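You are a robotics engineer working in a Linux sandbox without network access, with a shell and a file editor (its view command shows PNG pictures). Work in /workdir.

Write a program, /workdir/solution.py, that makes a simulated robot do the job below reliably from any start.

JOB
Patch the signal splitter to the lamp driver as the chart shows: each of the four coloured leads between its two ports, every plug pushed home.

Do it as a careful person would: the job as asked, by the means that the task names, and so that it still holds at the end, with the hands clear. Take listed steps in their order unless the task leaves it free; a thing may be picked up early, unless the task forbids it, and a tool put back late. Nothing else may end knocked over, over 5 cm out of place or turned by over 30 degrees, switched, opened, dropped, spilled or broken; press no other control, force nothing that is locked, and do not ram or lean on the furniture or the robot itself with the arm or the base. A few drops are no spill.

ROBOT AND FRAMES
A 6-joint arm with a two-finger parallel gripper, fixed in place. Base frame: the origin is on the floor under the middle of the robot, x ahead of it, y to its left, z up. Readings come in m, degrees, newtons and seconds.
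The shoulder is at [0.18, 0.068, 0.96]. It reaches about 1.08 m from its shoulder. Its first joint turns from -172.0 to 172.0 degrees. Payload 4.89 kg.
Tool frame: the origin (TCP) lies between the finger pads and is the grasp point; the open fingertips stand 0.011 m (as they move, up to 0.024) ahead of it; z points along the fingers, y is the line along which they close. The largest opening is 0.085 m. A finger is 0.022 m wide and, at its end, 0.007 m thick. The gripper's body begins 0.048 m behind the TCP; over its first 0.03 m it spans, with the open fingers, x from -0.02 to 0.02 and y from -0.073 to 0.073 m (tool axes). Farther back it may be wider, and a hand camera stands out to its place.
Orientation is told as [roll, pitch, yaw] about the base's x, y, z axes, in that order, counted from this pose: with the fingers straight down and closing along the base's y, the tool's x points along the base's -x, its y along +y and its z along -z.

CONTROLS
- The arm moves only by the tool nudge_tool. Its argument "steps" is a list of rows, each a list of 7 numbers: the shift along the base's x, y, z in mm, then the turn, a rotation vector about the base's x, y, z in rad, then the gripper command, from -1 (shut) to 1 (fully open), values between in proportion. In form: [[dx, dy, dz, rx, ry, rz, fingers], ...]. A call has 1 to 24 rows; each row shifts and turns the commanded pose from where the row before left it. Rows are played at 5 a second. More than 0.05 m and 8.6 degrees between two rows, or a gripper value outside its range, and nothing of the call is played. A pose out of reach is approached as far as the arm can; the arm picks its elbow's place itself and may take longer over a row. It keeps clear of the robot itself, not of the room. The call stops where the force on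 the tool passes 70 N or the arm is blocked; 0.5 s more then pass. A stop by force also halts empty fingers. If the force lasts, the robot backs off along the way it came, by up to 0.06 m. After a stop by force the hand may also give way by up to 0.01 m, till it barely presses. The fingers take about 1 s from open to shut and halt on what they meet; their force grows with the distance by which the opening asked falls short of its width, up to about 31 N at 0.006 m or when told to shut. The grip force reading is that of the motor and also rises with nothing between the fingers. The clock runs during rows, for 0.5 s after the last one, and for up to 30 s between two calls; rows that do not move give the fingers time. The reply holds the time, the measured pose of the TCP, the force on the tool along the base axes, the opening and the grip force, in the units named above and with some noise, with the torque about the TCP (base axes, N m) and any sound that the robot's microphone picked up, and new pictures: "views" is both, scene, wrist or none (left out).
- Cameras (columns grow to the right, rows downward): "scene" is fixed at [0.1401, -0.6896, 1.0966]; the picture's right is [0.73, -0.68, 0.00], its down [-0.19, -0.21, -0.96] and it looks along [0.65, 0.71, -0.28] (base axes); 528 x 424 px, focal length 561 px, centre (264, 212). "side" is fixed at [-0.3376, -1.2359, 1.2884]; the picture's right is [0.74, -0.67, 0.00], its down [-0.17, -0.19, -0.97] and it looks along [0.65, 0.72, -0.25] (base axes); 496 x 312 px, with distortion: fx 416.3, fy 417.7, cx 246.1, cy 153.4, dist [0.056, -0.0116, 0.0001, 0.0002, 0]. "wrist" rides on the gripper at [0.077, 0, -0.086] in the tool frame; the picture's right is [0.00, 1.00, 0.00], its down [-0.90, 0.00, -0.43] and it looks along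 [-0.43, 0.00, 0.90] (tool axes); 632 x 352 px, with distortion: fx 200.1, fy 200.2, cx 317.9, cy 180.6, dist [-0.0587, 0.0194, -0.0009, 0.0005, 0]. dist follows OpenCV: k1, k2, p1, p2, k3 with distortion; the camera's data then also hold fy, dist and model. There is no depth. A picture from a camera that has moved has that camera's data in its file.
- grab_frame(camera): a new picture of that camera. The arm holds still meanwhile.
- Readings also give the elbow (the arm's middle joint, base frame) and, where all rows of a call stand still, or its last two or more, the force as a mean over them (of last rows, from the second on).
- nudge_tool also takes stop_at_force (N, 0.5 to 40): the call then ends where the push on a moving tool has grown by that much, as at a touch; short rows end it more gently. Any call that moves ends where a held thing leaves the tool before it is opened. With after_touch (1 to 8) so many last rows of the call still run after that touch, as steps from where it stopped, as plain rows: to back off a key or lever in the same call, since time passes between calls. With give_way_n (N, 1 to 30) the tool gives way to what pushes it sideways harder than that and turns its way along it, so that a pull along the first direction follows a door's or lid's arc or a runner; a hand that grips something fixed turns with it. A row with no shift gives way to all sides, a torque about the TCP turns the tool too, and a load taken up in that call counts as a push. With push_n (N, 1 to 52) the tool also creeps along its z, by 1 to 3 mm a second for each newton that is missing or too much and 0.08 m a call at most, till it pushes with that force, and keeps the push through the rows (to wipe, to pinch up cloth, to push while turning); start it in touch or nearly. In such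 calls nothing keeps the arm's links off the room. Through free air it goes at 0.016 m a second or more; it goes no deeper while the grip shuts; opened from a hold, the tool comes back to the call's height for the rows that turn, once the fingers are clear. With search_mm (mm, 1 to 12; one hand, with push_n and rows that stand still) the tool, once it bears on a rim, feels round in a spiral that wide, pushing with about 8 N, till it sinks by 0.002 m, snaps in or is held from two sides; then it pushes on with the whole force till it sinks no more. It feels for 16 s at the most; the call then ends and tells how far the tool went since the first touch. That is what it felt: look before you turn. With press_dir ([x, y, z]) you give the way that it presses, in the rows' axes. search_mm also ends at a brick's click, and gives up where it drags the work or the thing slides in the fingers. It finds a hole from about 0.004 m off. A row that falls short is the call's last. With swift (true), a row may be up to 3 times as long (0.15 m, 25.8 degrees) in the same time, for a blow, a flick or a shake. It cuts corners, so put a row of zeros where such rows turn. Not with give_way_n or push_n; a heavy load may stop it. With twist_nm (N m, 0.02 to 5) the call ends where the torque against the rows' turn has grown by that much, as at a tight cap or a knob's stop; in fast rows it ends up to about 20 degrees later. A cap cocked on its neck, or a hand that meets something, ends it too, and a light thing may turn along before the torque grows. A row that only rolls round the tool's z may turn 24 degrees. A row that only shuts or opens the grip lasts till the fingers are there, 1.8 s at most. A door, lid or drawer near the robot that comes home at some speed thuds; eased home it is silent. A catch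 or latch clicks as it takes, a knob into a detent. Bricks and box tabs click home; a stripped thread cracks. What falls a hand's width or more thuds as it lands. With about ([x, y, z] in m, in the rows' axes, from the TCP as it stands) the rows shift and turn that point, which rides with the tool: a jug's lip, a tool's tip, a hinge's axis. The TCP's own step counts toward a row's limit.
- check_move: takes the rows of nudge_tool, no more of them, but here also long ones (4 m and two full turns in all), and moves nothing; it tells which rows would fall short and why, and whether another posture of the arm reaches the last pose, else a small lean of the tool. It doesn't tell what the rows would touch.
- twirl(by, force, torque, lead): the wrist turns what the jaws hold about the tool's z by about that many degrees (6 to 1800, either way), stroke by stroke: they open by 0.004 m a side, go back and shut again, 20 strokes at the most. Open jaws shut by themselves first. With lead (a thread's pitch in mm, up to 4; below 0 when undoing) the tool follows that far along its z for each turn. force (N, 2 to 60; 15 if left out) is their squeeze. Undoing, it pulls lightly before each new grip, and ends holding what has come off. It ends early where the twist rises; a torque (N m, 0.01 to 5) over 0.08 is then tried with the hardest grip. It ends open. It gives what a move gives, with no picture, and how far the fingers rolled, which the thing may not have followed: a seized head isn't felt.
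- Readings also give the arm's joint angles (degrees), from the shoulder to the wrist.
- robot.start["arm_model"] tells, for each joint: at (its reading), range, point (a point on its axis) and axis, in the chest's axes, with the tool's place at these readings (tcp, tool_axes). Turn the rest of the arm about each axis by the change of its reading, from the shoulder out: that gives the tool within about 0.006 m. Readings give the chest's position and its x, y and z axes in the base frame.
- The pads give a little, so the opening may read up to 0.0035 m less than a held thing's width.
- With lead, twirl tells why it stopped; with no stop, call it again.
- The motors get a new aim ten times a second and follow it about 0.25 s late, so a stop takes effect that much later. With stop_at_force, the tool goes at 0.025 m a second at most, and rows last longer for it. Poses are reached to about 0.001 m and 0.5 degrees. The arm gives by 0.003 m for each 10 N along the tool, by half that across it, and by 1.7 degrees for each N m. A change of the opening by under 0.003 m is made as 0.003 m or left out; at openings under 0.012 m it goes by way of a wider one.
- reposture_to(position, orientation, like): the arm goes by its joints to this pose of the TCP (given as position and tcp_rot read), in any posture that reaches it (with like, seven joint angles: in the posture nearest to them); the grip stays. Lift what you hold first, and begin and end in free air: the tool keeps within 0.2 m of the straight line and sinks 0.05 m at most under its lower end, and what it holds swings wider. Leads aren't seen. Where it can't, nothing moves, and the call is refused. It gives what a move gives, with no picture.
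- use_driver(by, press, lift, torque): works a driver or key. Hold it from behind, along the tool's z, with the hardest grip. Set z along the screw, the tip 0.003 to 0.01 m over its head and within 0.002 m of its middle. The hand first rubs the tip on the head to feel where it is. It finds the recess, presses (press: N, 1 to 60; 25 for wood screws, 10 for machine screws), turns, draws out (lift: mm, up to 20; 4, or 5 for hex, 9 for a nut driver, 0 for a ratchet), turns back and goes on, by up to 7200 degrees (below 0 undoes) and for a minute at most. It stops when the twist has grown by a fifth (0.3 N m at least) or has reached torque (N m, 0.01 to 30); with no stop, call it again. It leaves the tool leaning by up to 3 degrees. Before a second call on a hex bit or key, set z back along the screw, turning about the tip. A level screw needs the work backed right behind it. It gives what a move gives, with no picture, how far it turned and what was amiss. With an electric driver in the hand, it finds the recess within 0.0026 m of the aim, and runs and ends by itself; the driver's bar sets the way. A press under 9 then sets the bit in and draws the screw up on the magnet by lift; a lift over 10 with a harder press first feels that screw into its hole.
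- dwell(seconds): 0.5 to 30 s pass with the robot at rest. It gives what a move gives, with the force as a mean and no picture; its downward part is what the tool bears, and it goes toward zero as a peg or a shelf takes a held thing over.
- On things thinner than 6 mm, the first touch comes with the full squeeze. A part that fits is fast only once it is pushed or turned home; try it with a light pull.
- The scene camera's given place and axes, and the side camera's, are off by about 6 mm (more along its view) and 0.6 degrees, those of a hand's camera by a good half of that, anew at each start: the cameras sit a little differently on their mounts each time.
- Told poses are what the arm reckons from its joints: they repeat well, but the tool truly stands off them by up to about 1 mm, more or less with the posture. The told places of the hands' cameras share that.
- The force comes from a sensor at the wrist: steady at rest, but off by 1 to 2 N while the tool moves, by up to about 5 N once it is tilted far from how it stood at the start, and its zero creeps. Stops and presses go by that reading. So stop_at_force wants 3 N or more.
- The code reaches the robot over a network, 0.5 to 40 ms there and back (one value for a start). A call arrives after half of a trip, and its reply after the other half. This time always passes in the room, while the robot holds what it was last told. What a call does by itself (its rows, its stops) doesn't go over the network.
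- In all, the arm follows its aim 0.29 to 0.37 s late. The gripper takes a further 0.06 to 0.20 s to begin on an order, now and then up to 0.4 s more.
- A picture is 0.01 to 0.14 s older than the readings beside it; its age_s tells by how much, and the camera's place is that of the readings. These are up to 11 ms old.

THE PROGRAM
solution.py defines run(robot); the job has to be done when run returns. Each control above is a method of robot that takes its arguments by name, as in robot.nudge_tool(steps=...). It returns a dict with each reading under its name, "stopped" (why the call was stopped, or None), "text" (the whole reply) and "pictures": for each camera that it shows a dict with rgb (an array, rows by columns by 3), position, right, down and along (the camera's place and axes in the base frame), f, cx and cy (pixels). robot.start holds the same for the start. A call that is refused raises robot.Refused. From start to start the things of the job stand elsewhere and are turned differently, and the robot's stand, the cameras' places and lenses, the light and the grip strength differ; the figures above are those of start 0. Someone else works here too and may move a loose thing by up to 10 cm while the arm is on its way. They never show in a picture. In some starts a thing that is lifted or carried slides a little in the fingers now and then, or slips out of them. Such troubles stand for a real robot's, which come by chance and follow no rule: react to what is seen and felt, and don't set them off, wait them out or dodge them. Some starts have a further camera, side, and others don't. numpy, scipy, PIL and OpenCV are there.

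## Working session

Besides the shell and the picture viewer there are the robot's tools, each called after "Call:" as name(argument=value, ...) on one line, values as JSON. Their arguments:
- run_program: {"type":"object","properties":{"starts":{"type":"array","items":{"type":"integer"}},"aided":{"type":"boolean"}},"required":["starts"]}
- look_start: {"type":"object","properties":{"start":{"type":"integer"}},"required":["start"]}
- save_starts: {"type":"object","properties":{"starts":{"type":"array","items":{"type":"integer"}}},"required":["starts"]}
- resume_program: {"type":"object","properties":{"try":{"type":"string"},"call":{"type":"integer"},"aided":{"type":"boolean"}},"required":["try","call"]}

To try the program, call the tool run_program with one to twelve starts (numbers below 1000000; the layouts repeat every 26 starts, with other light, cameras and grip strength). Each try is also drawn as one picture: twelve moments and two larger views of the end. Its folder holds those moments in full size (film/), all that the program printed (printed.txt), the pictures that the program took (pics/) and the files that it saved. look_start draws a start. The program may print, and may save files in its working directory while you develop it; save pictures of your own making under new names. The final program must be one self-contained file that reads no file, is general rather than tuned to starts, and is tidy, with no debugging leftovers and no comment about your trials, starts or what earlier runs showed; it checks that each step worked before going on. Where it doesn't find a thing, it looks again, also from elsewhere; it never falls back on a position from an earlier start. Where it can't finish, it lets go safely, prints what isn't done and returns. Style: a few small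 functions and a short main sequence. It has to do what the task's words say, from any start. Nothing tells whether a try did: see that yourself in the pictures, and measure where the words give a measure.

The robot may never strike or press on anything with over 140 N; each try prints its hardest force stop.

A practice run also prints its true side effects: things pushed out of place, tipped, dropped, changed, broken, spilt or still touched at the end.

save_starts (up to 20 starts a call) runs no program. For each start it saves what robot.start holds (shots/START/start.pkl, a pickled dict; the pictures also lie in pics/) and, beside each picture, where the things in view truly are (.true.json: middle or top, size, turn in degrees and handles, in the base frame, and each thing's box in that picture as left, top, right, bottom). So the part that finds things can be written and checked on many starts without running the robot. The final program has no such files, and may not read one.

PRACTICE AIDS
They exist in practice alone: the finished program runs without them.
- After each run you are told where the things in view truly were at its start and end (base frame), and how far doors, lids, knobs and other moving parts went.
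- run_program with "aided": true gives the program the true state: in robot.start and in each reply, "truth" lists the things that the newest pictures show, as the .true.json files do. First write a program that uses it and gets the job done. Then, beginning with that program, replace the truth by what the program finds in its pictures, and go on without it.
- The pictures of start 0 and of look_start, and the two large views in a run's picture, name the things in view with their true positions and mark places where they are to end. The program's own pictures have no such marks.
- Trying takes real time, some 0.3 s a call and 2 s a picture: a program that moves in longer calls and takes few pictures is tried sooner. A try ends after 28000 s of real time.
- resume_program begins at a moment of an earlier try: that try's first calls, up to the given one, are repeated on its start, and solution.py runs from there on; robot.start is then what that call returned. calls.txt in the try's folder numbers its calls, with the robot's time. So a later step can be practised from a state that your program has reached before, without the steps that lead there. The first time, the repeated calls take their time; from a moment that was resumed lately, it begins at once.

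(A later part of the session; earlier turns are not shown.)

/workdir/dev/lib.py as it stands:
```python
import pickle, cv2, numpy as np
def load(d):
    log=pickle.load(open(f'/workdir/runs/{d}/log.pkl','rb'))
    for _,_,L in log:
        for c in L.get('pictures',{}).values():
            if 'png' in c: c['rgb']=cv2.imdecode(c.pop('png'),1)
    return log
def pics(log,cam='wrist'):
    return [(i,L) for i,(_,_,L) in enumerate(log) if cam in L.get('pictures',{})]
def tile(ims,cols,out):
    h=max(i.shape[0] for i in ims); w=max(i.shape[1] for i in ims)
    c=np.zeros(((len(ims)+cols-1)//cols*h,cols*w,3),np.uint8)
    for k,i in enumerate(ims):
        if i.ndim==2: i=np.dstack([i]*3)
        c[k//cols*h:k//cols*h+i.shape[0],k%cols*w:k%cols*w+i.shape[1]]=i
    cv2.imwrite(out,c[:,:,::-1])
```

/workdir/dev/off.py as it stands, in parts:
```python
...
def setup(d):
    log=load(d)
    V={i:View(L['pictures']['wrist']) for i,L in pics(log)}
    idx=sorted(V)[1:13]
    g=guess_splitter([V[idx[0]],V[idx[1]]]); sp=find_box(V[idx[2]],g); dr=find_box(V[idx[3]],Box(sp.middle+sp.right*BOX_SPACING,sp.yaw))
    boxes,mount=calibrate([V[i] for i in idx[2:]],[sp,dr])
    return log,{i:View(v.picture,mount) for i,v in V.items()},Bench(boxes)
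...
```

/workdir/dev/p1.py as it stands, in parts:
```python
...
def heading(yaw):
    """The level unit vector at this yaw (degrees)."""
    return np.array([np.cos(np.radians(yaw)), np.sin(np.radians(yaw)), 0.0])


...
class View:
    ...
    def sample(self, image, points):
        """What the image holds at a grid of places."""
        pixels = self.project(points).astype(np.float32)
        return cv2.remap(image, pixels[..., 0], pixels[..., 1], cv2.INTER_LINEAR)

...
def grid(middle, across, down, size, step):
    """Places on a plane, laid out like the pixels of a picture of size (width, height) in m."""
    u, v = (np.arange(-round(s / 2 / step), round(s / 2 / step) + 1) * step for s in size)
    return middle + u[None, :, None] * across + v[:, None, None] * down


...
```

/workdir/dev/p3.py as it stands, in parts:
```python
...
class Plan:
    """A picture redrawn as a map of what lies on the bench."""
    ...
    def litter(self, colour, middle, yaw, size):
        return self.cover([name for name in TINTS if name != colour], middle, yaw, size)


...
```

```bash
cd /workdir; cat dev/p4.py dev/log.py
```

```text
def hand_outline(opening):
    """Points on the hull of the hand and its camera, in the tool frame."""
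    tiers, heights = [0, 0.02, 0.04, 0.05, 0.06, 0.1, 0.12, 0.26], np.r_[0:0.08:0.004, 0.08:0.26:0.02]
    half_x = np.interp(heights, tiers, [0.011, 0.012, 0.0195, 0.0195, 0.0195, 0.03, 0.045, 0.05])
    half_y = np.interp(heights, tiers, [0.007, 0.012, 0.022, 0.035, 0.039, 0.04, 0.04, 0.04]) + opening / 2
    rim = [(a, b) for a in np.linspace(-1, 1, 5) for b in np.linspace(-1, 1, 7)]
    hand = [(a * x, b * y, TIP_LENGTH - h) for h, x, y in zip(heights, half_x, half_y) for a, b in rim]
    return np.vstack([hand, [CAMERA_IN_TOOL + (0.022 * a, 0.045 * b, 0.01) for a, b in rim]])


HAND = hand_outline(PLUG_OPENING)
Grasp = collections.namedtuple("Grasp", "cost place axes lean")


def has_room(arm, bench, place, axes):
    return not arm.overreach(place, axes).any() and bench.clearance(place + HAND @ axes.T) > 0.003


def plan_grasp(arm, bench, plan, colour, plug):
    """The best pose from which to take a plug by its barrel, or None if there is none."""
    yaw, options = arm.turnable(plug.place, plug.yaw), []
    for back in (0.006, 0.001, 0.011):
        middle = plug.place - back * heading(plug.yaw)
        beside, across = (plan.litter(colour, middle, yaw, (0.024, width)) for width in (0.044, 0.012))
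        lowest = 0.0058 if beside > 15 else 0.0015
        for lean, roll in itertools.product((8, 0, 16), (0, 8, -8, 15, -15)):
            axes = attitude(yaw, lean, roll)
            setback = (PLUG_RADIUS - lowest + (HAND @ axes[2]).min()) / axes[2, 2]
            depth, place = TIP_LENGTH - setback, middle - setback * axes[:, 2]
            cost = abs(lean - 8) / 20 + abs(roll) / 8 + abs(back - 0.006) * 60 + beside / 100 + across / 10
            if across < 25 and depth > 0 and has_room(arm, bench, place, axes):
                options.append(Grasp(cost + 400 * max(0.0, 0.004 - depth), place, axes, lean))
    return min(options, key=lambda grasp: grasp.cost, default=None)


def plan_pinch(arm, bench, plan, colour, spot):
    """A pose from which to pinch the cord at a spot, or None."""
    if plan.litter(colour, spot.place, spot.yaw, (0.026, 0.036)) < 10:
        for lean, yaw in itertools.product((0, 15), (spot.yaw, spot.yaw + 180)):
            axes = attitude(yaw, lean)
            place = bench.raised(spot.place, 0) - (HAND @ axes.T)[(HAND @ axes[2]).argmin(), 2] * UP
            place -= TIP_LENGTH * axes[:, 2] * (1, 1, 0)
            if heading(yaw) @ heading(yaw_of(place - arm.pivot)) > -0.7 and has_room(arm, bench, place, axes):
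                return Grasp(0.0, place, axes, lean)
    return None


def scan(arm, bench, attempt):
    """Maps of the bench's left and right half; each attempt looks from elsewhere."""
    arm.opening, plans = FULL_OPENING, []
    back, aside, distance, slope = SCANS[attempt % len(SCANS)]
    for side in sorted((-aside, aside), key=lambda side: -side * (arm.place - bench.middle) @ bench.right):
        middle = bench.middle - back * bench.inward + side * bench.right
        plans.append(Plan(arm.look(middle, distance, bench.yaw, slope), bench, middle, (0.6, 0.96), 0.002))
    return plans


def loose_plugs(bench, plans, colour):
    """The loose plugs of a lead by the number of the box that they go to, each with the map that shows it best."""
    sides, kept = [side for side in (0, 1) if (colour, side) not in bench.seated], []
    sightings = [(plug, plan) for plan in plans for plug in plan.plugs(colour)[:3]] if sides else []
    for plug, plan in sorted(sightings, key=lambda sighting: -sighting[0].score):
        if len(kept) < len(sides) and all(np.linalg.norm(plug.place - other.place) > 0.04 for other, _ in kept):
            kept.append((plug, plan))
    kept.sort(key=lambda sighting: sighting[0].place @ bench.right)
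    if len(kept) == 1 < len(sides):
        sides = [int((kept[0][0].place - bench.middle) @ bench.right > 0)]
    return dict(zip(sides, kept))


def choose(arm, bench, plans, failures):
    """The end to do next, and its plug: begun leads first, then those near the boxes and easy to take."""
    options = []
    for colour in TINTS:
        plugs = loose_plugs(bench, plans, colour)
        for side, (plug, plan) in plugs.items():
            grasp = plan_grasp(arm, bench, plan, colour, plug)
            cost = 20 * np.mean([(bench.middle - other.place) @ bench.inward for other, _ in plugs.values()])
            cost += (grasp.cost if grasp else 7) - 8 * ((colour, 1 - side) in bench.seated)
            cost += 2 * failures[colour, side] - 2 * np.linalg.norm(plug.place - arm.pivot)
            options.append((cost, (colour, side), plug))
    NOTE('choose', [(round(o[0], 1), o[1]) for o in options])
    return min(options, key=lambda option: option[0], default=(0, None, None))[1:]


def close_plan(arm, bench, spot):
    arm.opening = FULL_OPENING
    return Plan(arm.look(spot.place, 0.2, spot.yaw, 20), bench, spot.place, (0.4, 0.4), 0.001)


def inspect(arm, bench, colour, plug):
    """Look at a plug from close by, following it if it has moved; gives it with the map round it."""
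    for _ in range(3):
        plan = close_plan(arm, bench, plug)
        plugs = plan.plugs(colour)
        if not plugs:
            break
        old, plug = plug, max(plugs, key=lambda other: other.score - 2 * np.linalg.norm(other.place - plug.place))
        if np.linalg.norm(plug.place - old.place) < 0.02 and heading(plug.yaw) @ heading(old.yaw) > 0.9:
            return plug, plan
    raise Trouble(f"the {colour} plug is no longer where it was")


def take(arm, bench, grasp, widths):
    """Come down on a grasp and shut the fingers on something within these widths."""
    arm.opening = PLUG_OPENING
    arm.move(bench.raised(grasp.place, CARRY_HEIGHT), grasp.axes, rest=4)
    arm.move(grasp.place, grasp.axes, step=0.005, stop_at_force=6)
    if arm.place[2] - grasp.place[2] > 0.0045:
        raise Trouble("the fingers met something on the way down")
    if not widths[0] < arm.fingers(0.0) < widths[1]:
        arm.fingers(PLUG_OPENING)
        raise Trouble("the fingers did not close on the right thing")


def carry(arm, place, axes=None, **options):
    """Move what is held, gently enough to notice a cord that catches."""
    if not arm.move(place, axes, step=0.005, stop_at_force=9, **options) or not arm.holding:
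        raise Trouble("the lead caught on something" if arm.holding else "the lead slipped from the fingers")


def tow(arm, bench, plan, colour, plug, spots):
    """Drag a plug into the open by its cord, taken at the first of the spots that has room."""
    spot = next((spot for spot in spots if plan_pinch(arm, bench, plan, colour, spot)), None)
    if spot is None:
        raise Trouble(f"there is no room to take the {colour} lead")
    length, options = np.linalg.norm(plug.place - spot.place), []
    for yaw, distance in itertools.product(range(0, 360, 20), (0.06, 0.09, 0.13, 0.18)):
        hand = spot.place + distance * heading(yaw)
        pulled = np.linalg.norm(plug.place - hand) - length
        trail = yaw_of(plug.place - hand)
        end = hand + length * heading(trail)
        room = min(bench.clearance(np.linspace(hand, end + 0.03 * heading(trail), 8)), 0.08)
        ahead, aside = (np.array([hand, end]) - bench.middle) @ -bench.inward, (end - bench.middle) @ bench.right
        if pulled > 0.025 and ahead.max() < 0.27 and not arm.overreach(end, attitude(0)).any():
            litter = plan.litter(colour, end, trail, (0.05, 0.05))
            options.append((litter / 100 - 150 * room + 8 * distance + 10 * max(0, abs(aside) - 0.35), hand))
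    if not options:
        raise Trouble(f"there is no place to drag the {colour} lead to")
    by = min(options, key=lambda option: option[0])[1] - spot.place
    plan = close_plan(arm, bench, spot._replace(yaw=yaw_of(plan_pinch(arm, bench, plan, colour, spot).axes[:, 1]) - 90))
    near = sorted(plan.cord(colour), key=lambda other: np.linalg.norm(other.place - spot.place))[:6]
    grasp = next(filter(None, (plan_pinch(arm, bench, plan, colour, other) for other in near)), None)
    if grasp is None:
        raise Trouble(f"the {colour} cord is no longer where it was")
    NOTE('TOW', colour, plug.place, grasp.place, by)
    take(arm, bench, grasp, (0.0015, 0.012))
    carry(arm, arm.place + 0.012 * UP)
    carry(arm, arm.place + by)
    arm.fingers(PLUG_OPENING)


def pick_up(arm, bench, plan, colour, plug, grasp):
    """Take a plug, draw it out from under any cord, and lift it; gives its barrel's middle in the tool frame."""
    take(arm, bench, grasp, (0.0135, 0.018))
    held, ahead = (plug.place - arm.place) @ arm.axes * (1, 0, 1), heading(plug.yaw)
    if plan.litter(colour, plug.place + 0.03 * ahead, plug.yaw, (0.05, 0.016)) > 10:
        steps = [arm.place - back * ahead + 0.003 * UP for back in np.arange(0.005, 0.066, 0.005)]
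        NOTE('draw out')
        carry(arm, [arm.place, *itertools.takewhile(lambda place: has_room(arm, bench, place, arm.axes), steps)][-1])
    carry(arm, bench.raised(arm.place, CARRY_HEIGHT))
    return held


def find_hole(arm, box, touch):
    """Feel for the hole with the pin, round the pose at which the pin should meet the port."""
    axes = arm.axes
    for right, up in FEEL_PATTERN:
        spot = touch + right * box.right + up * UP
        arm.move(spot - 0.007 * box.inward, axes, step=0.01, rest=1)
        arm.move(spot + 0.016 * box.inward, step=0.002, stop_at_force=7)
        NOTE('poke', right, up, np.round((arm.place - touch) * 1000, 1))
        if not arm.holding:
            raise Trouble("the plug slipped from the fingers")
        if (arm.place - touch) @ box.inward > 0.006:
            return
        arm.shift(-0.006 * box.inward)
    raise Trouble("the pin did not find the hole")


def push(arm, box, home):
    """Push in short steps till the plug snaps in, resists hard or slides in the fingers; then ease off."""
    arm.snapped = False
    arm.shift(box.inward * min(0.016, (home - arm.place) @ box.inward), step=0.004)
    for _ in range(20):
        if arm.snapped or (arm.place - home) @ box.inward > 0.006 or arm.reply["ft_force"] @ box.inward < -48:
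            break
        arm.shift(0.002 * box.inward)
    NOTE('push', arm.snapped, np.round((arm.place - home) * 1000, 1), arm.reply['ft_force'])
    arm.shift(box.inward * 0.0003 * (arm.reply["ft_force"] @ box.inward), rest=1)


def shortfall(arm, bench, box, colour, port):
    """By how much a plug in its port is short of home, as seen from above; None if it doesn't show."""
    middle = port - box.inward * BARREL_LENGTH / 2
    arm.move(bench.raised(middle - 0.005 * box.inward, CARRY_HEIGHT), attitude(box.yaw, 8), step=0.02, rest=3,
             views="wrist")
    shift = plug_shift(arm.view(), colour, middle, box.inward)
    return None if shift is None else -shift


def regrip(arm, bench, box, point):
    """Shut the fingers round a point on the axis of a plug that sits in its port."""
    axes = attitude(box.yaw, 8)
    take(arm, bench, Grasp(0.0, point - (TIP_LENGTH - 0.007) * axes[:, 2], axes, 8), (0.003, 0.018))


def finish(arm, bench, box, colour, port):
    """Make sure that a plug is home: push it by its shoulder if it isn't, and draw it out if that fails."""
    for last in (False, True):
        snapped, short = arm.snapped, shortfall(arm, bench, box, colour, port)
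        if snapped and (short is None or short < 0.004) or last and short is not None and short < 0.0015:
            return
        if short is None:
            raise Trouble(f"the {colour} plug is not in its port")
        NOTE('REGRIP', last, short)
        regrip(arm, bench, box, port - box.inward * (short + (0.024 if last else BARREL_LENGTH + 0.0135)))
        if last:
            arm.shift(-0.05 * box.inward, step=0.004)
            raise Trouble(f"the {colour} plug would not go home")
        push(arm, box, arm.place + (short + 0.002) * box.inward)
        let_go(arm, bench)


def plug_in(arm, bench, box, colour, port, held, lean):
    """Carry the held plug to its port and push it home."""
    axes = attitude(box.yaw, lean)
    home = port - box.inward * BARREL_LENGTH / 2 - axes @ held
    before = home - (PIN_LENGTH + 0.016) * box.inward
    carry(arm, arm.place - arm.overreach(arm.place, axes), axes)
    carry(arm, bench.raised(before, CARRY_HEIGHT), axes)
    carry(arm, before, axes, rest=2, views="wrist")
    home -= box.inward * (plug_shift(arm.view(), colour, arm.place + arm.axes @ held, box.inward) or 0.0)
    find_hole(arm, box, home - PIN_LENGTH * box.inward)
    push(arm, box, home)
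    let_go(arm, bench)
    finish(arm, bench, box, colour, port)


def let_go(arm, bench):
    """Open the fingers a little and rise clear of everything on the bench."""
    if arm.opening < PLUG_OPENING:
        arm.fingers(PLUG_OPENING)
    if arm.place[2] < bench.middle[2] + CARRY_HEIGHT - 0.01:
        arm.move(bench.raised(arm.place, CARRY_HEIGHT), step=0.02)


def put_down(arm, bench):
    """Lay whatever is held on the bench, away from the boxes."""
    if arm.holding:
        arm.shift(-bench.inward * np.clip(0.11 + (arm.place - bench.middle) @ bench.inward, 0, 0.08),
                  step=0.005, stop_at_force=9)
        arm.move(bench.raised(arm.place, TIP_LENGTH + 0.006), step=0.005, stop_at_force=5)
    let_go(arm, bench)


def connect(arm, bench, end, plug, port, stubborn):
    """Plug one end in; a plug that can't be taken where it lies is only dragged into the open."""
    colour, side = end
    plug, plan = inspect(arm, bench, colour, plug)
    grasp = plan_grasp(arm, bench, plan, colour, plug)
    NOTE('TAKE', end, plug, grasp and (grasp.cost, grasp.lean))
    if grasp is None or stubborn:
        spots = sorted(plan.cord(colour), key=lambda spot: np.linalg.norm(spot.place - plug.place))
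        tow(arm, bench, plan, colour, plug, [s for s in spots if np.linalg.norm(s.place - plug.place) > 0.043])
    else:
        held = pick_up(arm, bench, plan, colour, plug, grasp)
        plug_in(arm, bench, bench.boxes[side], colour, port, held, grasp.lean)
        bench.seated[end] = port


def patch(arm, bench, ports):
    failures = collections.Counter()
    while len(bench.seated) < len(ports) and sum(failures.values()) < 10:
        end = None
        try:
            end, plug = choose(arm, bench, scan(arm, bench, sum(failures.values())), failures)
            if end is None:
                raise Trouble("no loose plug is in view")
            connect(arm, bench, end, plug, ports[end], failures[end] % 3 == 2)
        except Trouble as trouble:
            NOTE('TROUBLE', end, trouble)
        failures[end] += end not in bench.seated
        put_down(arm, bench)


def run(robot):
    arm = Arm(robot)
    bench, ports = survey(arm)
    patch(arm, bench, ports)
    arm.look(bench.middle - 0.1 * bench.inward, 0.35, bench.yaw, 20)
    print(len(bench.seated), 'seated')


# ---- development only
import pickle, time
class Logged:
    def __init__(s, robot):
        s.r = robot; s.start = robot.start; s.Refused = robot.Refused; s.log = [('start', {}, robot.start)]; s.out = open('trace.txt', 'w'); s.n = 0
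    def __getattr__(s, name):
        def call(**k):
            L = getattr(s.r, name)(**k); s.n += 1
            s.log.append((name, k, L))
            st = np.array(k['steps']) if 'steps' in k else None
            print(s.n, name[:5], '' if st is None else f"{len(st)} {np.round(st[:, :3].sum(0), 1)} g{st[-1, 6]:.2f}", {a: b for a, b in k.items() if a != 'steps'}, '->', *[L.get(x) for x in ('t', 'position', 'tcp_rot', 'ft_force', 'moment', 'grip_width', 'gripper_force')], L.get('heard', ''), (L.get('stopped') or '')[:60], file=s.out, flush=True)
            return L
        return call
    def note(s, *a): print('   #', *a, file=s.out, flush=True)
    def save(s):
        for _, _, L in s.log:
            for c in L.get('pictures', {}).values():
                c['png'] = cv2.imencode('.png', c.pop('rgb'))[1]
        pickle.dump(s.log, open('log.pkl', 'wb'))
_run = run
def run(robot):
    global NOTE
    np.set_printoptions(precision=4, suppress=True, linewidth=200, legacy='1.25')
    robot = Logged(robot); NOTE = robot.note
    try: _run(robot)
    finally: robot.save()
```

```bash
cd /workdir; ls; cat ev.py tr.py vw.py dev/off.py; ls tries 2>/dev/null | head -40; python3 ev.py 009
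```

```text
__pycache__
build.sh
dev
ev.py
m.py
pics
pk.py
runs
shots
solution.py
start0
tr.py
v
vw.py
import sys,re,glob
run=sys.argv[1]
ds=[f'runs/{run}_start{s}' for s in sys.argv[2:]] or sorted(glob.glob(f'runs/{run}_start*'),key=lambda d:int(d.split('start')[1]))
for d in ds:
    n=0; out=''; pokes=0; sh=[]
    for l in open(d+'/trace.txt'):
        m=re.match(r'(\d+) ',l)
        if m:
            n=int(m.group(1))
            if 'stopped' in l and 'changed by' not in l: out+=f' <{n}:{l[l.index("stopped"):].strip()[-34:]}>'
            continue
        w=l.split()
        if w[1]=='TAKE': out+=f' | {n}:{w[2][2]}{w[3][0]}'+('(-)' if l.strip().endswith('None') else ''); pokes=0
        elif w[1]=='poke': pokes+=1
        elif w[1]=='push':
            v=re.findall(r'-?\d+\.\d*',l); out+=(f' p{pokes}' if pokes>1 else '')+f' {"" if w[2]=="True" else "NOSNAP"}{-float(v[3]):.0f}N'; pokes=0
        elif w[1]=='shift':
            if float(w[2])<.8: out+=' s?'
            elif abs(float(w[3]))>3.4: out+=f' s{w[3]}'
        elif w[1]=='TROUBLE': out+=f' !{n}:'+l.split(')')[-1].strip()[-32:]
        elif w[1] in('TOW','REGRIP','draw','FISH','CHECK','AGAIN'): out+=' '+w[1]
    print(d.split('start')[1],out)
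import sys,re
d,a,b=sys.argv[1],int(sys.argv[2]),int(sys.argv[3]); n=0
for l in open(f'runs/{d}/trace.txt'):
    m=re.match(r'(\d+) ',l)
    if m: n=int(m.group(1))
    if a<=n<=b: print(re.sub(r' +',' ',l.rstrip().replace(', ',' ').replace("'",'').replace('nudge ','').replace('stop_at_force: ','f').replace('views: wrist','V').replace('{}',''))[:190])
# usage: vw.py cols scale half run_start:idx[,idx..] ...   (nearest picture at or before idx; half=0: whole picture)
import sys; sys.path.insert(0,'dev')
from lib import *
cols,sc,h=int(sys.argv[1]),float(sys.argv[2]),int(sys.argv[3]); ims=[]
for a in sys.argv[4:]:
    d,ii=a.split(':'); log=load(d.replace('_','_start')); P=[i for i,_ in pics(log)]
    for i in map(int,ii.split(',')):
        i=max(j for j in P if j<=i); im=log[i][2]['pictures']['wrist']['rgb']
        if h: im=im[max(0,190-h):190+h,318-h:318+h]
        im=cv2.resize(im[::-1,::-1],None,fx=sc,fy=sc,interpolation=cv2.INTER_CUBIC if sc>1 else cv2.INTER_AREA); cv2.putText(im,f'{d}:{i}',(5,15),0,.5,(0,255,255),1); ims.append(im)
tile(ims,cols,'v/a.png')
import sys,time,re; sys.path.insert(0,'/workdir/dev')
from lib import *
exec(''.join(open(f'/workdir/dev/p{i}.py').read() for i in (1,2,3,4)))
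np.set_printoptions(precision=4,suppress=True,linewidth=200,legacy='1.25')
NOTE=lambda *a: None
def setup(d):
    log=load(d)
    V={i:View(L['pictures']['wrist']) for i,L in pics(log)}
    idx=sorted(V)[1:13]
    g=guess_splitter([V[idx[0]],V[idx[1]]]); sp=find_box(V[idx[2]],g); dr=find_box(V[idx[3]],Box(sp.middle+sp.right*BOX_SPACING,sp.yaw))
    boxes,mount=calibrate([V[i] for i in idx[2:]],[sp,dr])
    return log,{i:View(v.picture,mount) for i,v in V.items()},Bench(boxes)
def paint(L):
    o=np.zeros(L['red'].shape+(3,),dtype=np.float32)
    for n,c in dict(red=(255,0,0),yellow=(255,255,0),green=(0,255,0),blue=(0,80,255),black=(160,0,160)).items():
        o+=L[n][...,None]*np.array(c)
    o+=L['wood'][...,None]*50
    return np.clip(o,0,255).astype(np.uint8)
0  | 16:y0 16N | 37:y1 16N | 57:g1 16N | 78:g0 <81: thing left the tool; the commande> !82:did not close on the right thing | 86:g0 16N | 106:r0 s-3.7 15N | 127:r1 <130:ce on the tool passed its limit at> draw !131:he lead slipped from the fingers | 136:r1 draw !172:the pin did not find the hole | 179:r1 TOW | 190:r1 14N | 210:b1 22N | 233:b0 8N
1  | 16:y0 12N | 35:y1 13N | 54:g0 9N | 74:g1 draw 22N | 95:r1 8N | 112:r0 10N | 131:b1 12N | 150:b0 draw 14N
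2  | 16:g1 13N | 36:g0(-) !36:s no room to take the green lead | 39:y0 17N | 60:y1(-) TOW | 72:g0 !76:the lead caught on something | 83:y1 9N | 101:g0 TOW | 112:g0 27N | 135:r0 13N | 154:r1 draw 16N | 175:b1 15N | 196:b0 9N
3  | 16:g1 s-3.5 21N | 40:g0(-) !40:s no room to take the green lead | 43:g0(-) !43:s no room to take the green lead | 46:y1 <53:d thing left the tool; the command> !53:he lead slipped from the fingers | 57:g0(-) TOW | 69:g0 draw 14N | 89:y1 8N | 108:y0 14N | 127:r1 8N | 146:r0 !181:the pin did not find the hole | 188:r0 14N | 206:b0 15N | 228:b1 15N
5  | 16:g1 22N | 39:g0(-) TOW | 52:g0 9N | 71:y0 18N | 93:y1(-) TOW | 105:y1 p3 16N | 133:r1 13N | 152:r0 15N | 173:b0 10N | 192:b1 16N
6  | 16:g0 18N | 37:g1 s-4.7 19N | 58:y0 16N | 77:y1 s-3.7 9N | 96:r0 15N | 117:r1 11N | 136:b1 10N !154:LE None no loose plug is in view !156:LE None no loose plug is in view !158:LE None no loose plug is in view !160:LE None no loose plug is in view !162:LE None no loose plug is in view !164:LE None no loose plug is in view !166:LE None no loose plug is in view !168:LE None no loose plug is in view !170:LE None no loose plug is in view !172:LE None no loose plug is in view
7  | 16:y0 14N | 35:y1 !69:the pin did not find the hole | 76:y1 p4 NOSNAP18N s-11.0 REGRIP 20N | 119:g1 16N | 141:g0 14N | 159:r0 17N | 180:r1 <183: thing left the tool; the commande> draw <184:ce on the tool passed its limit at> !184:the lead caught on something | 191:r1 19N | 211:b1 !246:the pin did not find the hole | 253:b1 13N | 271:b0 11N
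8  | 16:y0 22N | 38:y1 s-5.0 22N | 60:g0 15N | 79:g1 s-4.5 25N | 102:r0 16N | 120:r1 s-4.2 17N | 140:b1 s-3.7 11N | 159:b0 17N
9  | 16:g1 !52:the pin did not find the hole | 59:y0 24N | 81:y1 12N | 101:g0 10N | 119:g1 draw NOSNAP14N s? !143:he green plug is not in its port | 146:g1 TOW | 157:g1 p3 NOSNAP15N REGRIP 11N | 197:b1 15N | 216:b0 14N | 235:r0 s-3.7 16N | 256:r1 9N
10  | 16:g0 14N | 36:g1 draw s-3.5 9N | 55:y1 s-4.2 16N | 77:y0(-) TOW | 88:y0 s-3.7 14N | 106:r0 10N | 124:r1 s-4.7 16N | 145:b1 s-3.5 17N | 164:b0 s-3.5 16N
11  | 16:y0 10N | 35:y1 12N | 54:g1 s-3.7 13N | 76:g0 draw 10N | 96:r0 20N | 117:r1 12N | 135:b0 18N !156:LE None no loose plug is in view !158:LE None no loose plug is in view !160:LE None no loose plug is in view !162:LE None no loose plug is in view !164:LE None no loose plug is in view !166:LE None no loose plug is in view !168:LE None no loose plug is in view !170:LE None no loose plug is in view !172:LE None no loose plug is in view !174:LE None no loose plug is in view
12  | 16:y1 10N | 35:y0(-) !35: no room to take the yellow lead | 39:y0(-) !39: no room to take the yellow lead | 42:g1 s-3.7 10N | 61:g0 12N | 79:y0 TOW | 90:y0 p3 11N | 113:b0 25N | 137:b1 14N | 158:r1 16N | 177:r0 p3 20N
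```

View /workdir/start0/pics/000_scene.png

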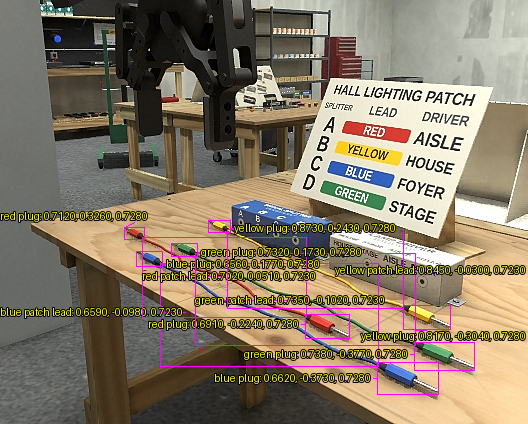

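```bash
cd /workdir; ls shots | tr '\n' ' '; ls shots/6 shots/6/pics; cat dev/lib.py; python3 - <<'E'
import json,glob
f=glob.glob('shots/6/pics/*scene*.true.json')[0]
print(open(f).read()[:3000])
E
```

```text
0 1 10 11 12 13 14 15 16 17 18 19 2 20 21 22 23 24 25 26 27 28 29 3 30 31 4 5 6 7 8 9 shots/6:
pics
start.pkl

shots/6/pics:
000_scene.json
000_scene.png
000_scene.true.json
000_side.json
000_side.png
000_side.true.json
000_wrist.json
000_wrist.png
000_wrist.true.json
import pickle, cv2, numpy as np
def load(d):
    log=pickle.load(open(f'/workdir/runs/{d}/log.pkl','rb'))
    for _,_,L in log:
        for c in L.get('pictures',{}).values():
            if 'png' in c: c['rgb']=cv2.imdecode(c.pop('png'),1)
    return log
def pics(log,cam='wrist'):
    return [(i,L) for i,(_,_,L) in enumerate(log) if cam in L.get('pictures',{})]
def tile(ims,cols,out):
    h=max(i.shape[0] for i in ims); w=max(i.shape[1] for i in ims)
    c=np.zeros(((len(ims)+cols-1)//cols*h,cols*w,3),np.uint8)
    for k,i in enumerate(ims):
        if i.ndim==2: i=np.dstack([i]*3)
        c[k//cols*h:k//cols*h+i.shape[0],k%cols*w:k%cols*w+i.shape[1]]=i
    cv2.imwrite(out,c[:,:,::-1])
{"time_s": 0.0, "things": [{"name": "blue patch lead", "centre": [0.632, -0.052, 0.723], "corners": [[0.643, -0.289, 0.728], [0.622, 0.185, 0.728], [0.622, 0.185, 0.728], [0.643, -0.289, 0.728]], "top_z": 0.728, "box": [158, 262, 312, 321]}, {"name": "blue plug", "centre": [0.62, 0.223, 0.728], "size": [0.016, 0.016, 0.08], "yaw": 2.0, "tilt": 90, "foot_top_z": [0.719, 0.736], "box": [139, 254, 160, 265]}, {"name": "blue plug", "centre": [0.644, -0.327, 0.728], "size": [0.016, 0.016, 0.08], "yaw": -178.0, "tilt": 90, "foot_top_z": [0.719, 0.736], "box": [311, 318, 350, 335]}, {"name": "red patch lead", "centre": [0.721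, 0.127, 0.723], "corners": [[0.719, -0.11, 0.728], [0.724, 0.364, 0.728], [0.724, 0.364, 0.728], [0.719, -0.11, 0.728]], "top_z": 0.728, "box": [156, 239, 275, 285]}, {"name": "red plug", "centre": [0.725, 0.402, 0.728], "size": [0.016, 0.016, 0.08], "yaw": -1.0, "tilt": 90, "foot_top_z": [0.719, 0.736], "box": [142, 234, 157, 242]}, {"name": "red plug", "centre": [0.719, -0.148, 0.728], "size": [0.016, 0.016, 0.08], "yaw": 179.0, "tilt": 90, "foot_top_z": [0.719, 0.736], "box": [275, 283, 304, 296]}, {"name": "green patch lead", "centre": [0.843, 0.09, 0.724], "corners": [[0.857, 0.325, 0.728], [0.857, 0.325, 0.728], [0.827, -0.146, 0.728], [0.827, -0.146, 0.728]], "top_z": 0.728, "box": [207, 234, 325, 278]}, {"name": "green plug", "centre": [0.86, 0.363, 0.728], "size": [0.016, 0.016, 0.08], "yaw": -4.0, "tilt": 90, "foot_top_z": [0.718, 0.738], "box": [192, 228, 208, 236]}, {"name": "green plug", "centre": [0.826, -0.184, 0.728], "size": [0.016, 0.016, 0.08], "yaw": 178.0, "tilt": 90, "foot_top_z": [0.718, 0.738], "box": [325, 275, 355, 288]}, {"name": "yellow patch lead", "centre": [0.852, -0.078, 0.725], "corners": [[0.857, -0.315, 0.728], [0.835, 0.159, 0.728], [0.835, 0.159, 0.728], [0.857, -0.315, 0.728]], "top_z": 0.729, "box": [239, 247, 401, 296]}, {"name": "yellow plug", "centre": [0.829, 0.196, 0.728], "size": [0.016, 0.016, 0.08], "yaw": 9.0, "tilt": 89, "foot_top_z": [0.717, 0.739], "box": [216, 242, 240, 250]}, {"name": "yellow plug", "centre": [0.855, -0.353, 0.728], "size": [0.016, 0.016, 0.08], "yaw": 177.0, "tilt": 90, "foot_top_z": [0.717, 0.738], "box": [401, 293, 438, 308]}]}
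```

```bash
cd /workdir; ls runs/009_start6; python3 tr.py 009_start6 134 156
```

```text
calls.txt
film
film.png
log.pkl
pics
printed.txt
solution.py
trace.txt
134 8 [-108.2 -39. 180.3] g1.00 {V} -> 354.9 [0.7372 -0.1999 1.0066] [0.0 -0.3 -0.2] [0.6 -0.2 0.0] [0.02 0.08 -0.01] 0.0853 0.0
135 12 [ 0.4 399.2 -0.2] g1.00 {V} -> 358.1 [0.7371 0.1989 1.0069] [0.0 0.0 0.3] [0.3 -0.6 0.2] [0.05 0.04 0.02] 0.0853 0.0
 # choose [(3.6 (blue 0)) (3.5 (blue 1))]
136 17 [ -94. -539.4 -164.7] g1.00 {V} -> 363.7 [0.6427 -0.3414 0.8409] [-0.1 -8.2 -90.3] [0.9 -0.1 0.4] [0.0 0.1 0.0] 0.0853 0.0
 # TAKE (blue 1) Spot(score=0.952470064163208 place=array([ 0.6431 -0.3207 0.7287]) yaw=270.0) (0.0 8)
137 5 [ 0.4 29.3 -15.2] g-0.39 -> 366.4 [0.6433 -0.3124 0.8263] [0.1 -7.9 -89.9] [0.7 -0.5 0.3] [0.03 0.08 0.02] 0.0256 0.1
138 16 [ -0.2 0.3 -78.8] g-0.39 {f6} -> 370.3 [0.6433 -0.3124 0.7481] [0.1 -8.0 -89.9] [0.3 -0.6 0.8] [0.06 0.06 0.03] 0.0256 0.1
139 3 [0. 0. 0.] g-1.00 -> 372.0 [0.6433 -0.3123 0.7481] [0.1 -8.0 -89.9] [0.1 -0.4 0.8] [0.02 0.05 0.03] 0.0158 42.6
140 16 [ 0. 0. 77.6] g-1.00 {f9} -> 375.9 [0.6432 -0.3119 0.8264] [0.1 -8.0 -89.9] [0.4 0.1 -0.3] [-0.05 0.06 0.01] 0.0158 43.1
141 12 [0. 0. 0.] g-1.00 {f9} -> 379.0 [0.6437 -0.3121 0.8263] [-0.2 -7.9 -0.2] [0.3 0.0 -0.2] [-0.02 0.03 0.0] 0.0158 43.5
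142 24 [98.5 63.8 -0.4] g-1.00 {f9} -> 384.6 [0.7417 -0.2473 0.8263] [-0.2 -7.9 -0.2] [-0.5 -0.5 0.2] [0.03 -0.02 0.05] 0.0158 42.9 thud
143 13 [53.4 34.5 -0.2] g-1.00 {f9} -> 387.9 [0.7946 -0.2124 0.8264] [-0.1 -8.1 0.1] [-0.7 -0.6 0.3] [0.04 -0.03 0.03] 0.0158 42.4
144 13 [ 1. -1.4 -52.7] g-1.00 {f9 V} -> 391.2 [0.7957 -0.2133 0.7738] [0.0 -8.0 0.1] [0.2 0.0 0.8] [-0.04 0.07 0.03] 0.0158 42.9
 # shift 1.89 -2.7
145 3 [11.7 -0.5 -0.1] g-1.00 -> 392.6 [0.8073 -0.2136 0.7734] [0.0 -8.0 0.1] [-0.5 -0.3 0.2] [0.01 -0.01 0.05] 0.0158 43.0
146 12 [23.1 -0.2 0.3] g-1.00 {f7} -> 395.7 [0.8295 -0.2135 0.7737] [0.1 -7.9 0.3] [-3.7 2.2 1.0] [-0.02 0.02 0.13] 0.0155 42.9
 # poke 0.0 0.0 [15.1 0.3 0. ]
147 4 [14.9 -0. 0. ] g-1.00 -> 397.2 [0.8422 -0.2137 0.774] [0.1 -7.6 0.2] [-9.9 2.2 2.5] [0.0 0.08 0.1] 0.0155 42.9
148 1 [ 2. -0. 0.] g-1.00 -> 398.1 [0.8445 -0.2134 0.7741] [0.1 -7.7 0.3] [-10.0 2.7 4.0] [0.01 0.07 0.13] 0.0155 43.2 snap
 # push True [0.1 0.4 0.4] [-10.0 2.7 4.0]
149 2 [-3. 0. 0.] g-1.00 -> 399.2 [0.8445 -0.2133 0.774] [0.0 -7.9 0.2] [-0.1 0.6 0.5] [-0.01 0.06 0.11] 0.0155 43.0
150 3 [0. 0. 0.] g-0.39 -> 400.9 [0.8445 -0.2133 0.774] [0.0 -7.9 0.2] [-0.3 0.2 0.7] [-0.06 -0.03 0.02] 0.0263 0.0
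151 3 [ 0. 0. 51.7] g-0.39 -> 402.2 [0.8444 -0.2135 0.8248] [0.0 -7.9 0.2] [0.0 -0.2 0.3] [-0.01 0.0 0.02] 0.0263 0.1
152 4 [ 0.7 -0.3 0.9] g-0.39 {V} -> 403.8 [0.8453 -0.2143 0.8259] [0.0 -7.9 -0.3] [0.0 0.0 0.3] [-0.03 0.0 0.01] 0.0263 0.1
 # shift 1.93 0.3
153 8 [-108.2 13.6 180.5] g1.00 {V} -> 406.2 [0.7371 -0.2005 1.0063] [0.0 -0.1 0.0] [0.0 -0.2 -0.1] [0.02 0.01 0.01] 0.085 0.2
154 12 [ 0.5 399.8 0.1] g1.00 {V} -> 409.4 [0.7379 0.1999 1.0065] [0.0 -0.1 0.0] [0.5 -0.4 0.4] [0.02 0.07 0.03] 0.085 0.2
 # choose []
 # TROUBLE None no loose plug is in view
155 6 [ 91. 79.2 -22.5] g1.00 {V} -> 412.7 [0.8293 0.279 0.9842] [0.2 8.2 0.0] [-0.1 0.0 0.3] [-0.02 -0.03 0.01] 0.085 0.1
156 16 [ -1.2 -559.9 -0.2] g1.00 {V} -> 416.7 [0.8277 -0.2812 0.9832] [0.2 8.2 0.0] [0.5 0.5 0.0] [-0.08 0.08 0.03] 0.085 0.1
 # choose []
 # TROUBLE None no loose plug is in view
```

```bash
cd /workdir; python3 - <<'E'
import json,glob,numpy as np
for s in range(26):
    T={}
    names=set()
    for f in glob.glob(f'shots/{s}/pics/*.true.json'):
        for t in json.load(open(f))['things']:
            names.add(t['name'])
            if 'plug' in t['name']: T[(t['name'][0],round(t['centre'][1],2))]=t['centre']
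    out=''
    for c in 'ygrb':
        out+=f' {c}:'+' '.join(f'({v[0]:.3f},{v[1]:+.2f})' for k,v in sorted(T.items()) if k[0]==c)
    print(s,out)
print(names)
E
cat runs/009_start6/printed.txt | tail -30
```

```text
0  y:(0.817,-0.30) (0.873,+0.24) g:(0.738,-0.38) (0.732,+0.17) r:(0.691,-0.22) (0.712,+0.33) b:(0.662,-0.37) (0.656,+0.18)
1  y:(0.687,-0.11) (0.677,+0.43) g:(0.605,-0.12) (0.732,+0.42) r:(0.647,-0.15) (0.515,+0.36) b:(0.563,-0.32) (0.503,+0.22)
2  y:(0.780,-0.15) (0.842,+0.40) g:(0.795,-0.34) (0.856,+0.21) r:(0.684,-0.08) (0.705,+0.47) b:(0.668,-0.31) (0.627,+0.24)
3  y:(0.828,-0.40) (0.803,+0.15) g:(0.772,-0.49) (0.810,+0.05) r:(0.611,-0.42) (0.651,+0.13) b:(0.586,-0.27) (0.596,+0.28)
4  y:(0.842,-0.27) (0.787,+0.28) g:(0.731,-0.35) (0.740,+0.20) r:(0.697,-0.30) (0.705,+0.25) b:(0.631,-0.39) (0.663,+0.16)
5  y:(0.688,-0.32) (0.652,+0.22) g:(0.628,-0.52) (0.707,+0.03) r:(0.559,-0.41) (0.531,+0.12) b:(0.505,-0.34) (0.588,+0.20)
6  y:(0.855,-0.35) (0.829,+0.20) g:(0.826,-0.18) (0.860,+0.36) r:(0.719,-0.15) (0.725,+0.40) b:(0.644,-0.33) (0.620,+0.22)
7  y:(0.818,-0.28) (0.836,+0.27) g:(0.795,-0.41) (0.764,+0.13) r:(0.778,-0.18) (0.680,+0.35) b:(0.711,-0.41) (0.625,+0.13)
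8  y:(0.856,-0.14) (0.766,+0.40) g:(0.729,-0.26) (0.762,+0.29) r:(0.689,-0.26) (0.709,+0.29) b:(0.633,-0.28) (0.628,+0.27)
9  y:(0.789,-0.26) (0.755,+0.29) g:(0.769,-0.41) (0.778,+0.14) r:(0.645,-0.23) (0.642,+0.32) b:(0.691,-0.41) (0.610,+0.13)
10  y:(0.708,-0.43) (0.696,+0.12) g:(0.681,-0.32) (0.717,+0.22) r:(0.523,-0.28) (0.543,+0.27) b:(0.477,-0.34) (0.483,+0.21)
11  y:(0.756,-0.17) (0.804,+0.37) g:(0.790,-0.37) (0.661,+0.16) r:(0.716,-0.20) (0.687,+0.35) b:(0.652,-0.22) (0.651,+0.33)
12  y:(0.843,-0.31) (0.903,+0.24) g:(0.899,-0.44) (0.877,+0.11) r:(0.760,-0.39) (0.681,+0.15) b:(0.695,-0.22) (0.794,+0.32)
13  y:(0.797,-0.42) (0.784,+0.13) g:(0.654,-0.30) (0.697,+0.23) r:(0.626,-0.29) (0.622,+0.26) b:(0.568,-0.34) (0.569,+0.21)
14  y:(0.693,-0.48) (0.751,+0.07) g:(0.654,-0.51) (0.632,+0.04) r:(0.606,-0.41) (0.553,+0.13) b:(0.541,-0.33) (0.657,+0.21)
15  y:(0.824,-0.29) (0.811,+0.26) g:(0.863,-0.46) (0.853,+0.09) r:(0.679,-0.25) (0.761,+0.30) b:(0.638,-0.32) (0.655,+0.23)
16  y:(0.782,-0.29) (0.828,+0.26) g:(0.691,-0.27) (0.596,+0.27) r:(0.641,-0.24) (0.649,+0.31) b:(0.606,-0.41) (0.580,+0.14)
17  y:(0.864,-0.18) (0.745,+0.35) g:(0.888,-0.39) (0.901,+0.17) r:(0.729,-0.20) (0.815,+0.34) b:(0.680,-0.36) (0.701,+0.19)
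18  y:(0.711,-0.17) (0.733,+0.38) g:(0.606,-0.32) (0.663,+0.23) r:(0.744,-0.38) (0.610,+0.15) b:(0.539,-0.25) (0.553,+0.30)
19  y:(0.679,-0.20) (0.660,+0.35) g:(0.758,-0.34) (0.752,+0.21) r:(0.597,-0.09) (0.529,+0.46) b:(0.602,-0.33) (0.529,+0.22)
20  y:(0.720,-0.26) (0.809,+0.28) g:(0.771,-0.47) (0.677,+0.07) r:(0.783,-0.24) (0.750,+0.30) b:(0.594,-0.38) (0.568,+0.17)
21  y:(0.826,-0.18) (0.806,+0.37) g:(0.770,-0.17) (0.732,+0.38) r:(0.881,-0.09) (0.866,+0.46) b:(0.690,-0.18) (0.679,+0.37)
22  y:(0.706,-0.08) (0.750,+0.46) g:(0.635,-0.21) (0.664,+0.34) r:(0.593,-0.21) (0.594,+0.34) b:(0.607,-0.36) (0.624,+0.19)
23  y:(0.780,-0.21) (0.781,+0.34) g:(0.716,-0.15) (0.704,+0.40) r:(0.628,-0.18) (0.639,+0.37) b:(0.648,-0.32) (0.613,+0.23)
24  y:(0.631,-0.22) (0.762,+0.30) g:(0.658,-0.39) (0.760,+0.14) r:(0.600,-0.27) (0.594,+0.28) b:(0.564,-0.26) (0.552,+0.29)
25  y:(0.864,-0.27) (0.907,+0.28) g:(0.855,-0.38) (0.830,+0.17) r:(0.893,-0.17) (0.786,+0.37) b:(0.810,-0.41) (0.698,+0.13)
{'green plug', 'green patch lead', 'blue patch lead', 'red patch lead', 'yellow patch lead', 'red plug', 'yellow plug', 'blue plug'}
7 seated
```

View /workdir/runs/009_start6/film.png

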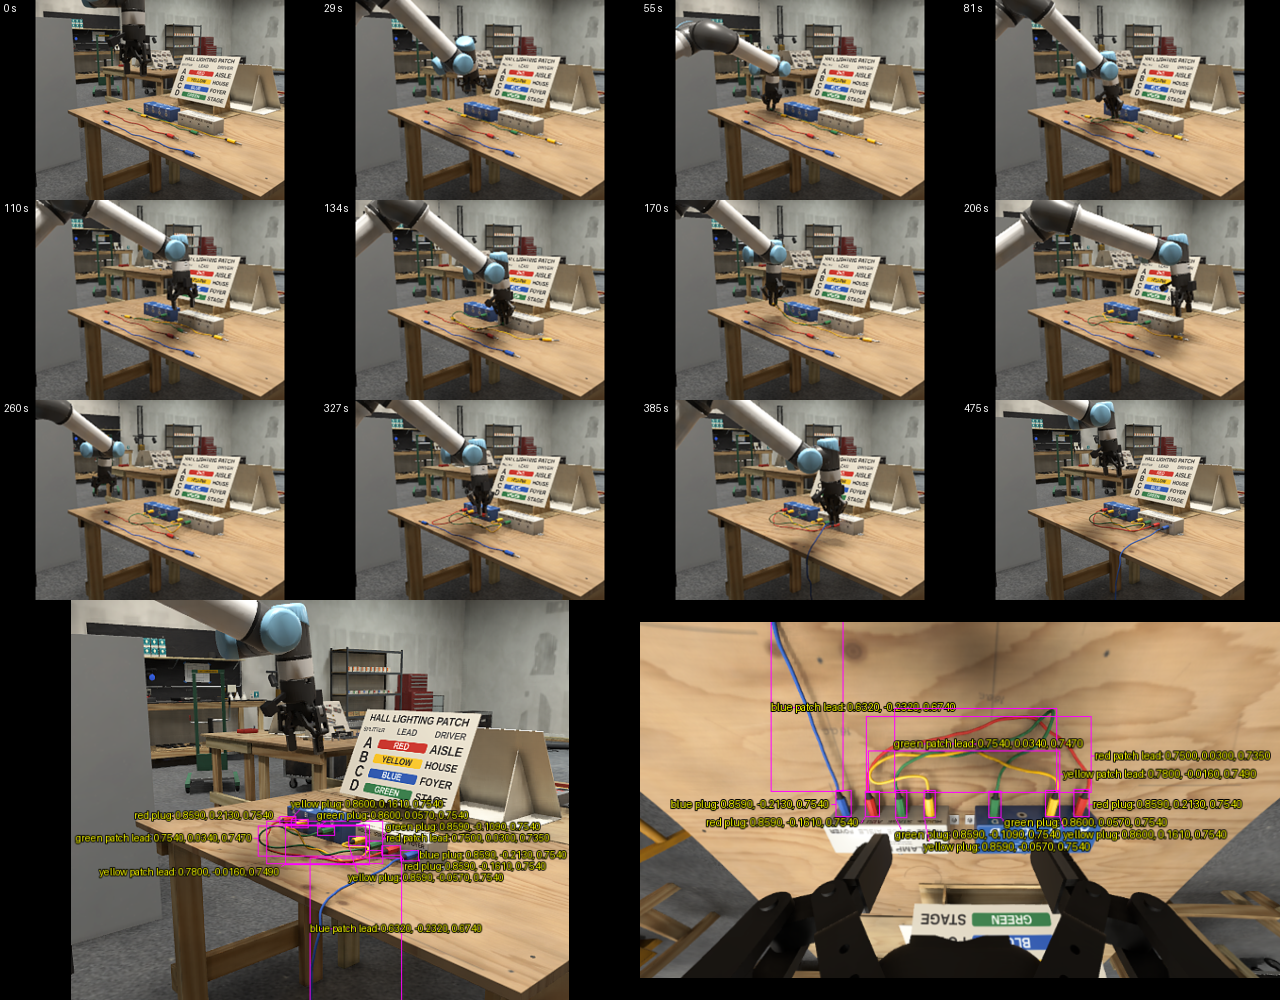

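```bash
cd /workdir; cat > dev/g1.py <<'E'
exec(open('/workdir/dev/off.py').read())
import glob
CN=dict(r='red',y='yellow',g='green',b='blue')
chart={'red':(0,2),'yellow':(1,0),'blue':(2,3),'green':(3,1)}
def events(d):
    n=0; ev=[]; seated=[]
    for l in open(f'/workdir/runs/{d}/trace.txt'):
        m=re.match(r'(\d+) ',l)
        if m:
            n=int(m.group(1))
            if ev and 'stopped' in l and 'changed by' not in l: ev[-1]['bad']+=' STOP'
            continue
        w=l.split()
        if w[1]=='TAKE':
            if ev and not ev[-1]['tr']: seated=seated+[ev[-1]['end']]
            v=re.findall(r'-?\d+\.\d*(?:e-?\d+)?',l)
            ev.append(dict(n=n,end=(CN[w[2][2]],int(w[3][0])),plug=Spot(float(v[0]),np.array(list(map(float,v[1:4]))),float(v[4])),seated=seated,tr=False,bad='',none=l.strip().endswith('None')))
        elif w[1] in('TROUBLE','TOW') and ev:
            if 'None' in l: continue
            ev[-1]['tr']=True; ev[-1]['bad']+=' '+(l.split(')')[-1].strip()[-25:] if w[1]=='TROUBLE' else 'TOW')
        elif w[1]=='draw': ev[-1]['bad']+=' draw'
    return ev
def cases(run):
    for d in sorted(glob.glob(f'/workdir/runs/{run}_start*'),key=lambda d:int(d.split('start')[1])):
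        d=d.split('/')[-1]; log,V,bench=setup(d)
        for e in events(d):
            bench.seated={k:bench.boxes[k[1]].ports[chart[k[0]][k[1]]] for k in e['seated']}
            yield d,log,V,bench,e
if __name__=='__main__':
    ims=[]
    for d,log,V,bench,e in cases('009'):
        if e['none']: continue
        p=e['plug']; c=e['end'][0]; plan=Plan(V[e['n']],bench,p.place,(.4,.4),.001)
        L=[[round(plan.litter(c,p.place-b*heading(p.yaw),p.yaw,(0.024,w))) for w in (.012,.02,.044)] for b in (.001,.006,.011)]
        if max(l[2] for l in L)>15 or 'STOP' in e['bad']:
            print(d[9:],e['n'],e['end'],L,e['bad'])
            G=grid(p.place,heading(p.yaw-90),-heading(p.yaw),(.08,.13),.0005); im=V[e['n']].sample(V[e['n']].rgb,G)
            cv2.putText(im,f"{d[9:]}:{e['n']}",(3,14),0,.5,(0,255,255),1); cv2.putText(im,e['bad'][:16],(3,250),0,.45,(255,255,255),1); ims.append(im)
    tile(ims,9,'/workdir/v/a.png')
E
python3 dev/g1.py
```

```text
0 78 ('green', 0) [[32, 65, 163], [4, 19, 111], [0, 0, 56]]  STOP  close on the right thing
0 127 ('red', 1) [[54, 93, 133], [40, 66, 129], [19, 44, 133]]  STOP draw  slipped from the fingers
0 233 ('blue', 0) [[0, 0, 12], [0, 0, 47], [0, 4, 82]] 
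1 150 ('blue', 0) [[0, 15, 64], [0, 12, 83], [0, 9, 101]]  draw
2 154 ('red', 1) [[0, 15, 153], [0, 5, 157], [0, 1, 153]]  draw
3 46 ('yellow', 1) [[0, 0, 0], [0, 0, 0], [0, 0, 0]]  STOP  slipped from the fingers
5 192 ('blue', 1) [[0, 0, 0], [0, 0, 0], [51, 71, 83]] 
7 76 ('yellow', 1) [[0, 7, 94], [0, 7, 94], [0, 7, 94]] 
7 180 ('red', 1) [[34, 79, 182], [10, 43, 178], [0, 14, 169]]  STOP draw STOP  lead caught on something
7 271 ('blue', 0) [[0, 0, 97], [0, 3, 127], [0, 14, 147]] 
9 216 ('blue', 0) [[0, 35, 230], [0, 24, 215], [0, 14, 193]] 
10 36 ('green', 1) [[0, 0, 129], [0, 0, 129], [0, 0, 130]]  draw
11 35 ('yellow', 1) [[0, 0, 94], [0, 7, 99], [4, 25, 107]] 
11 76 ('green', 0) [[1, 62, 163], [2, 79, 175], [4, 101, 193]]  draw
12 61 ('green', 0) [[0, 0, 0], [0, 0, 1], [0, 0, 30]] 
12 137 ('blue', 1) [[0, 32, 122], [1, 52, 122], [8, 75, 122]] 
```

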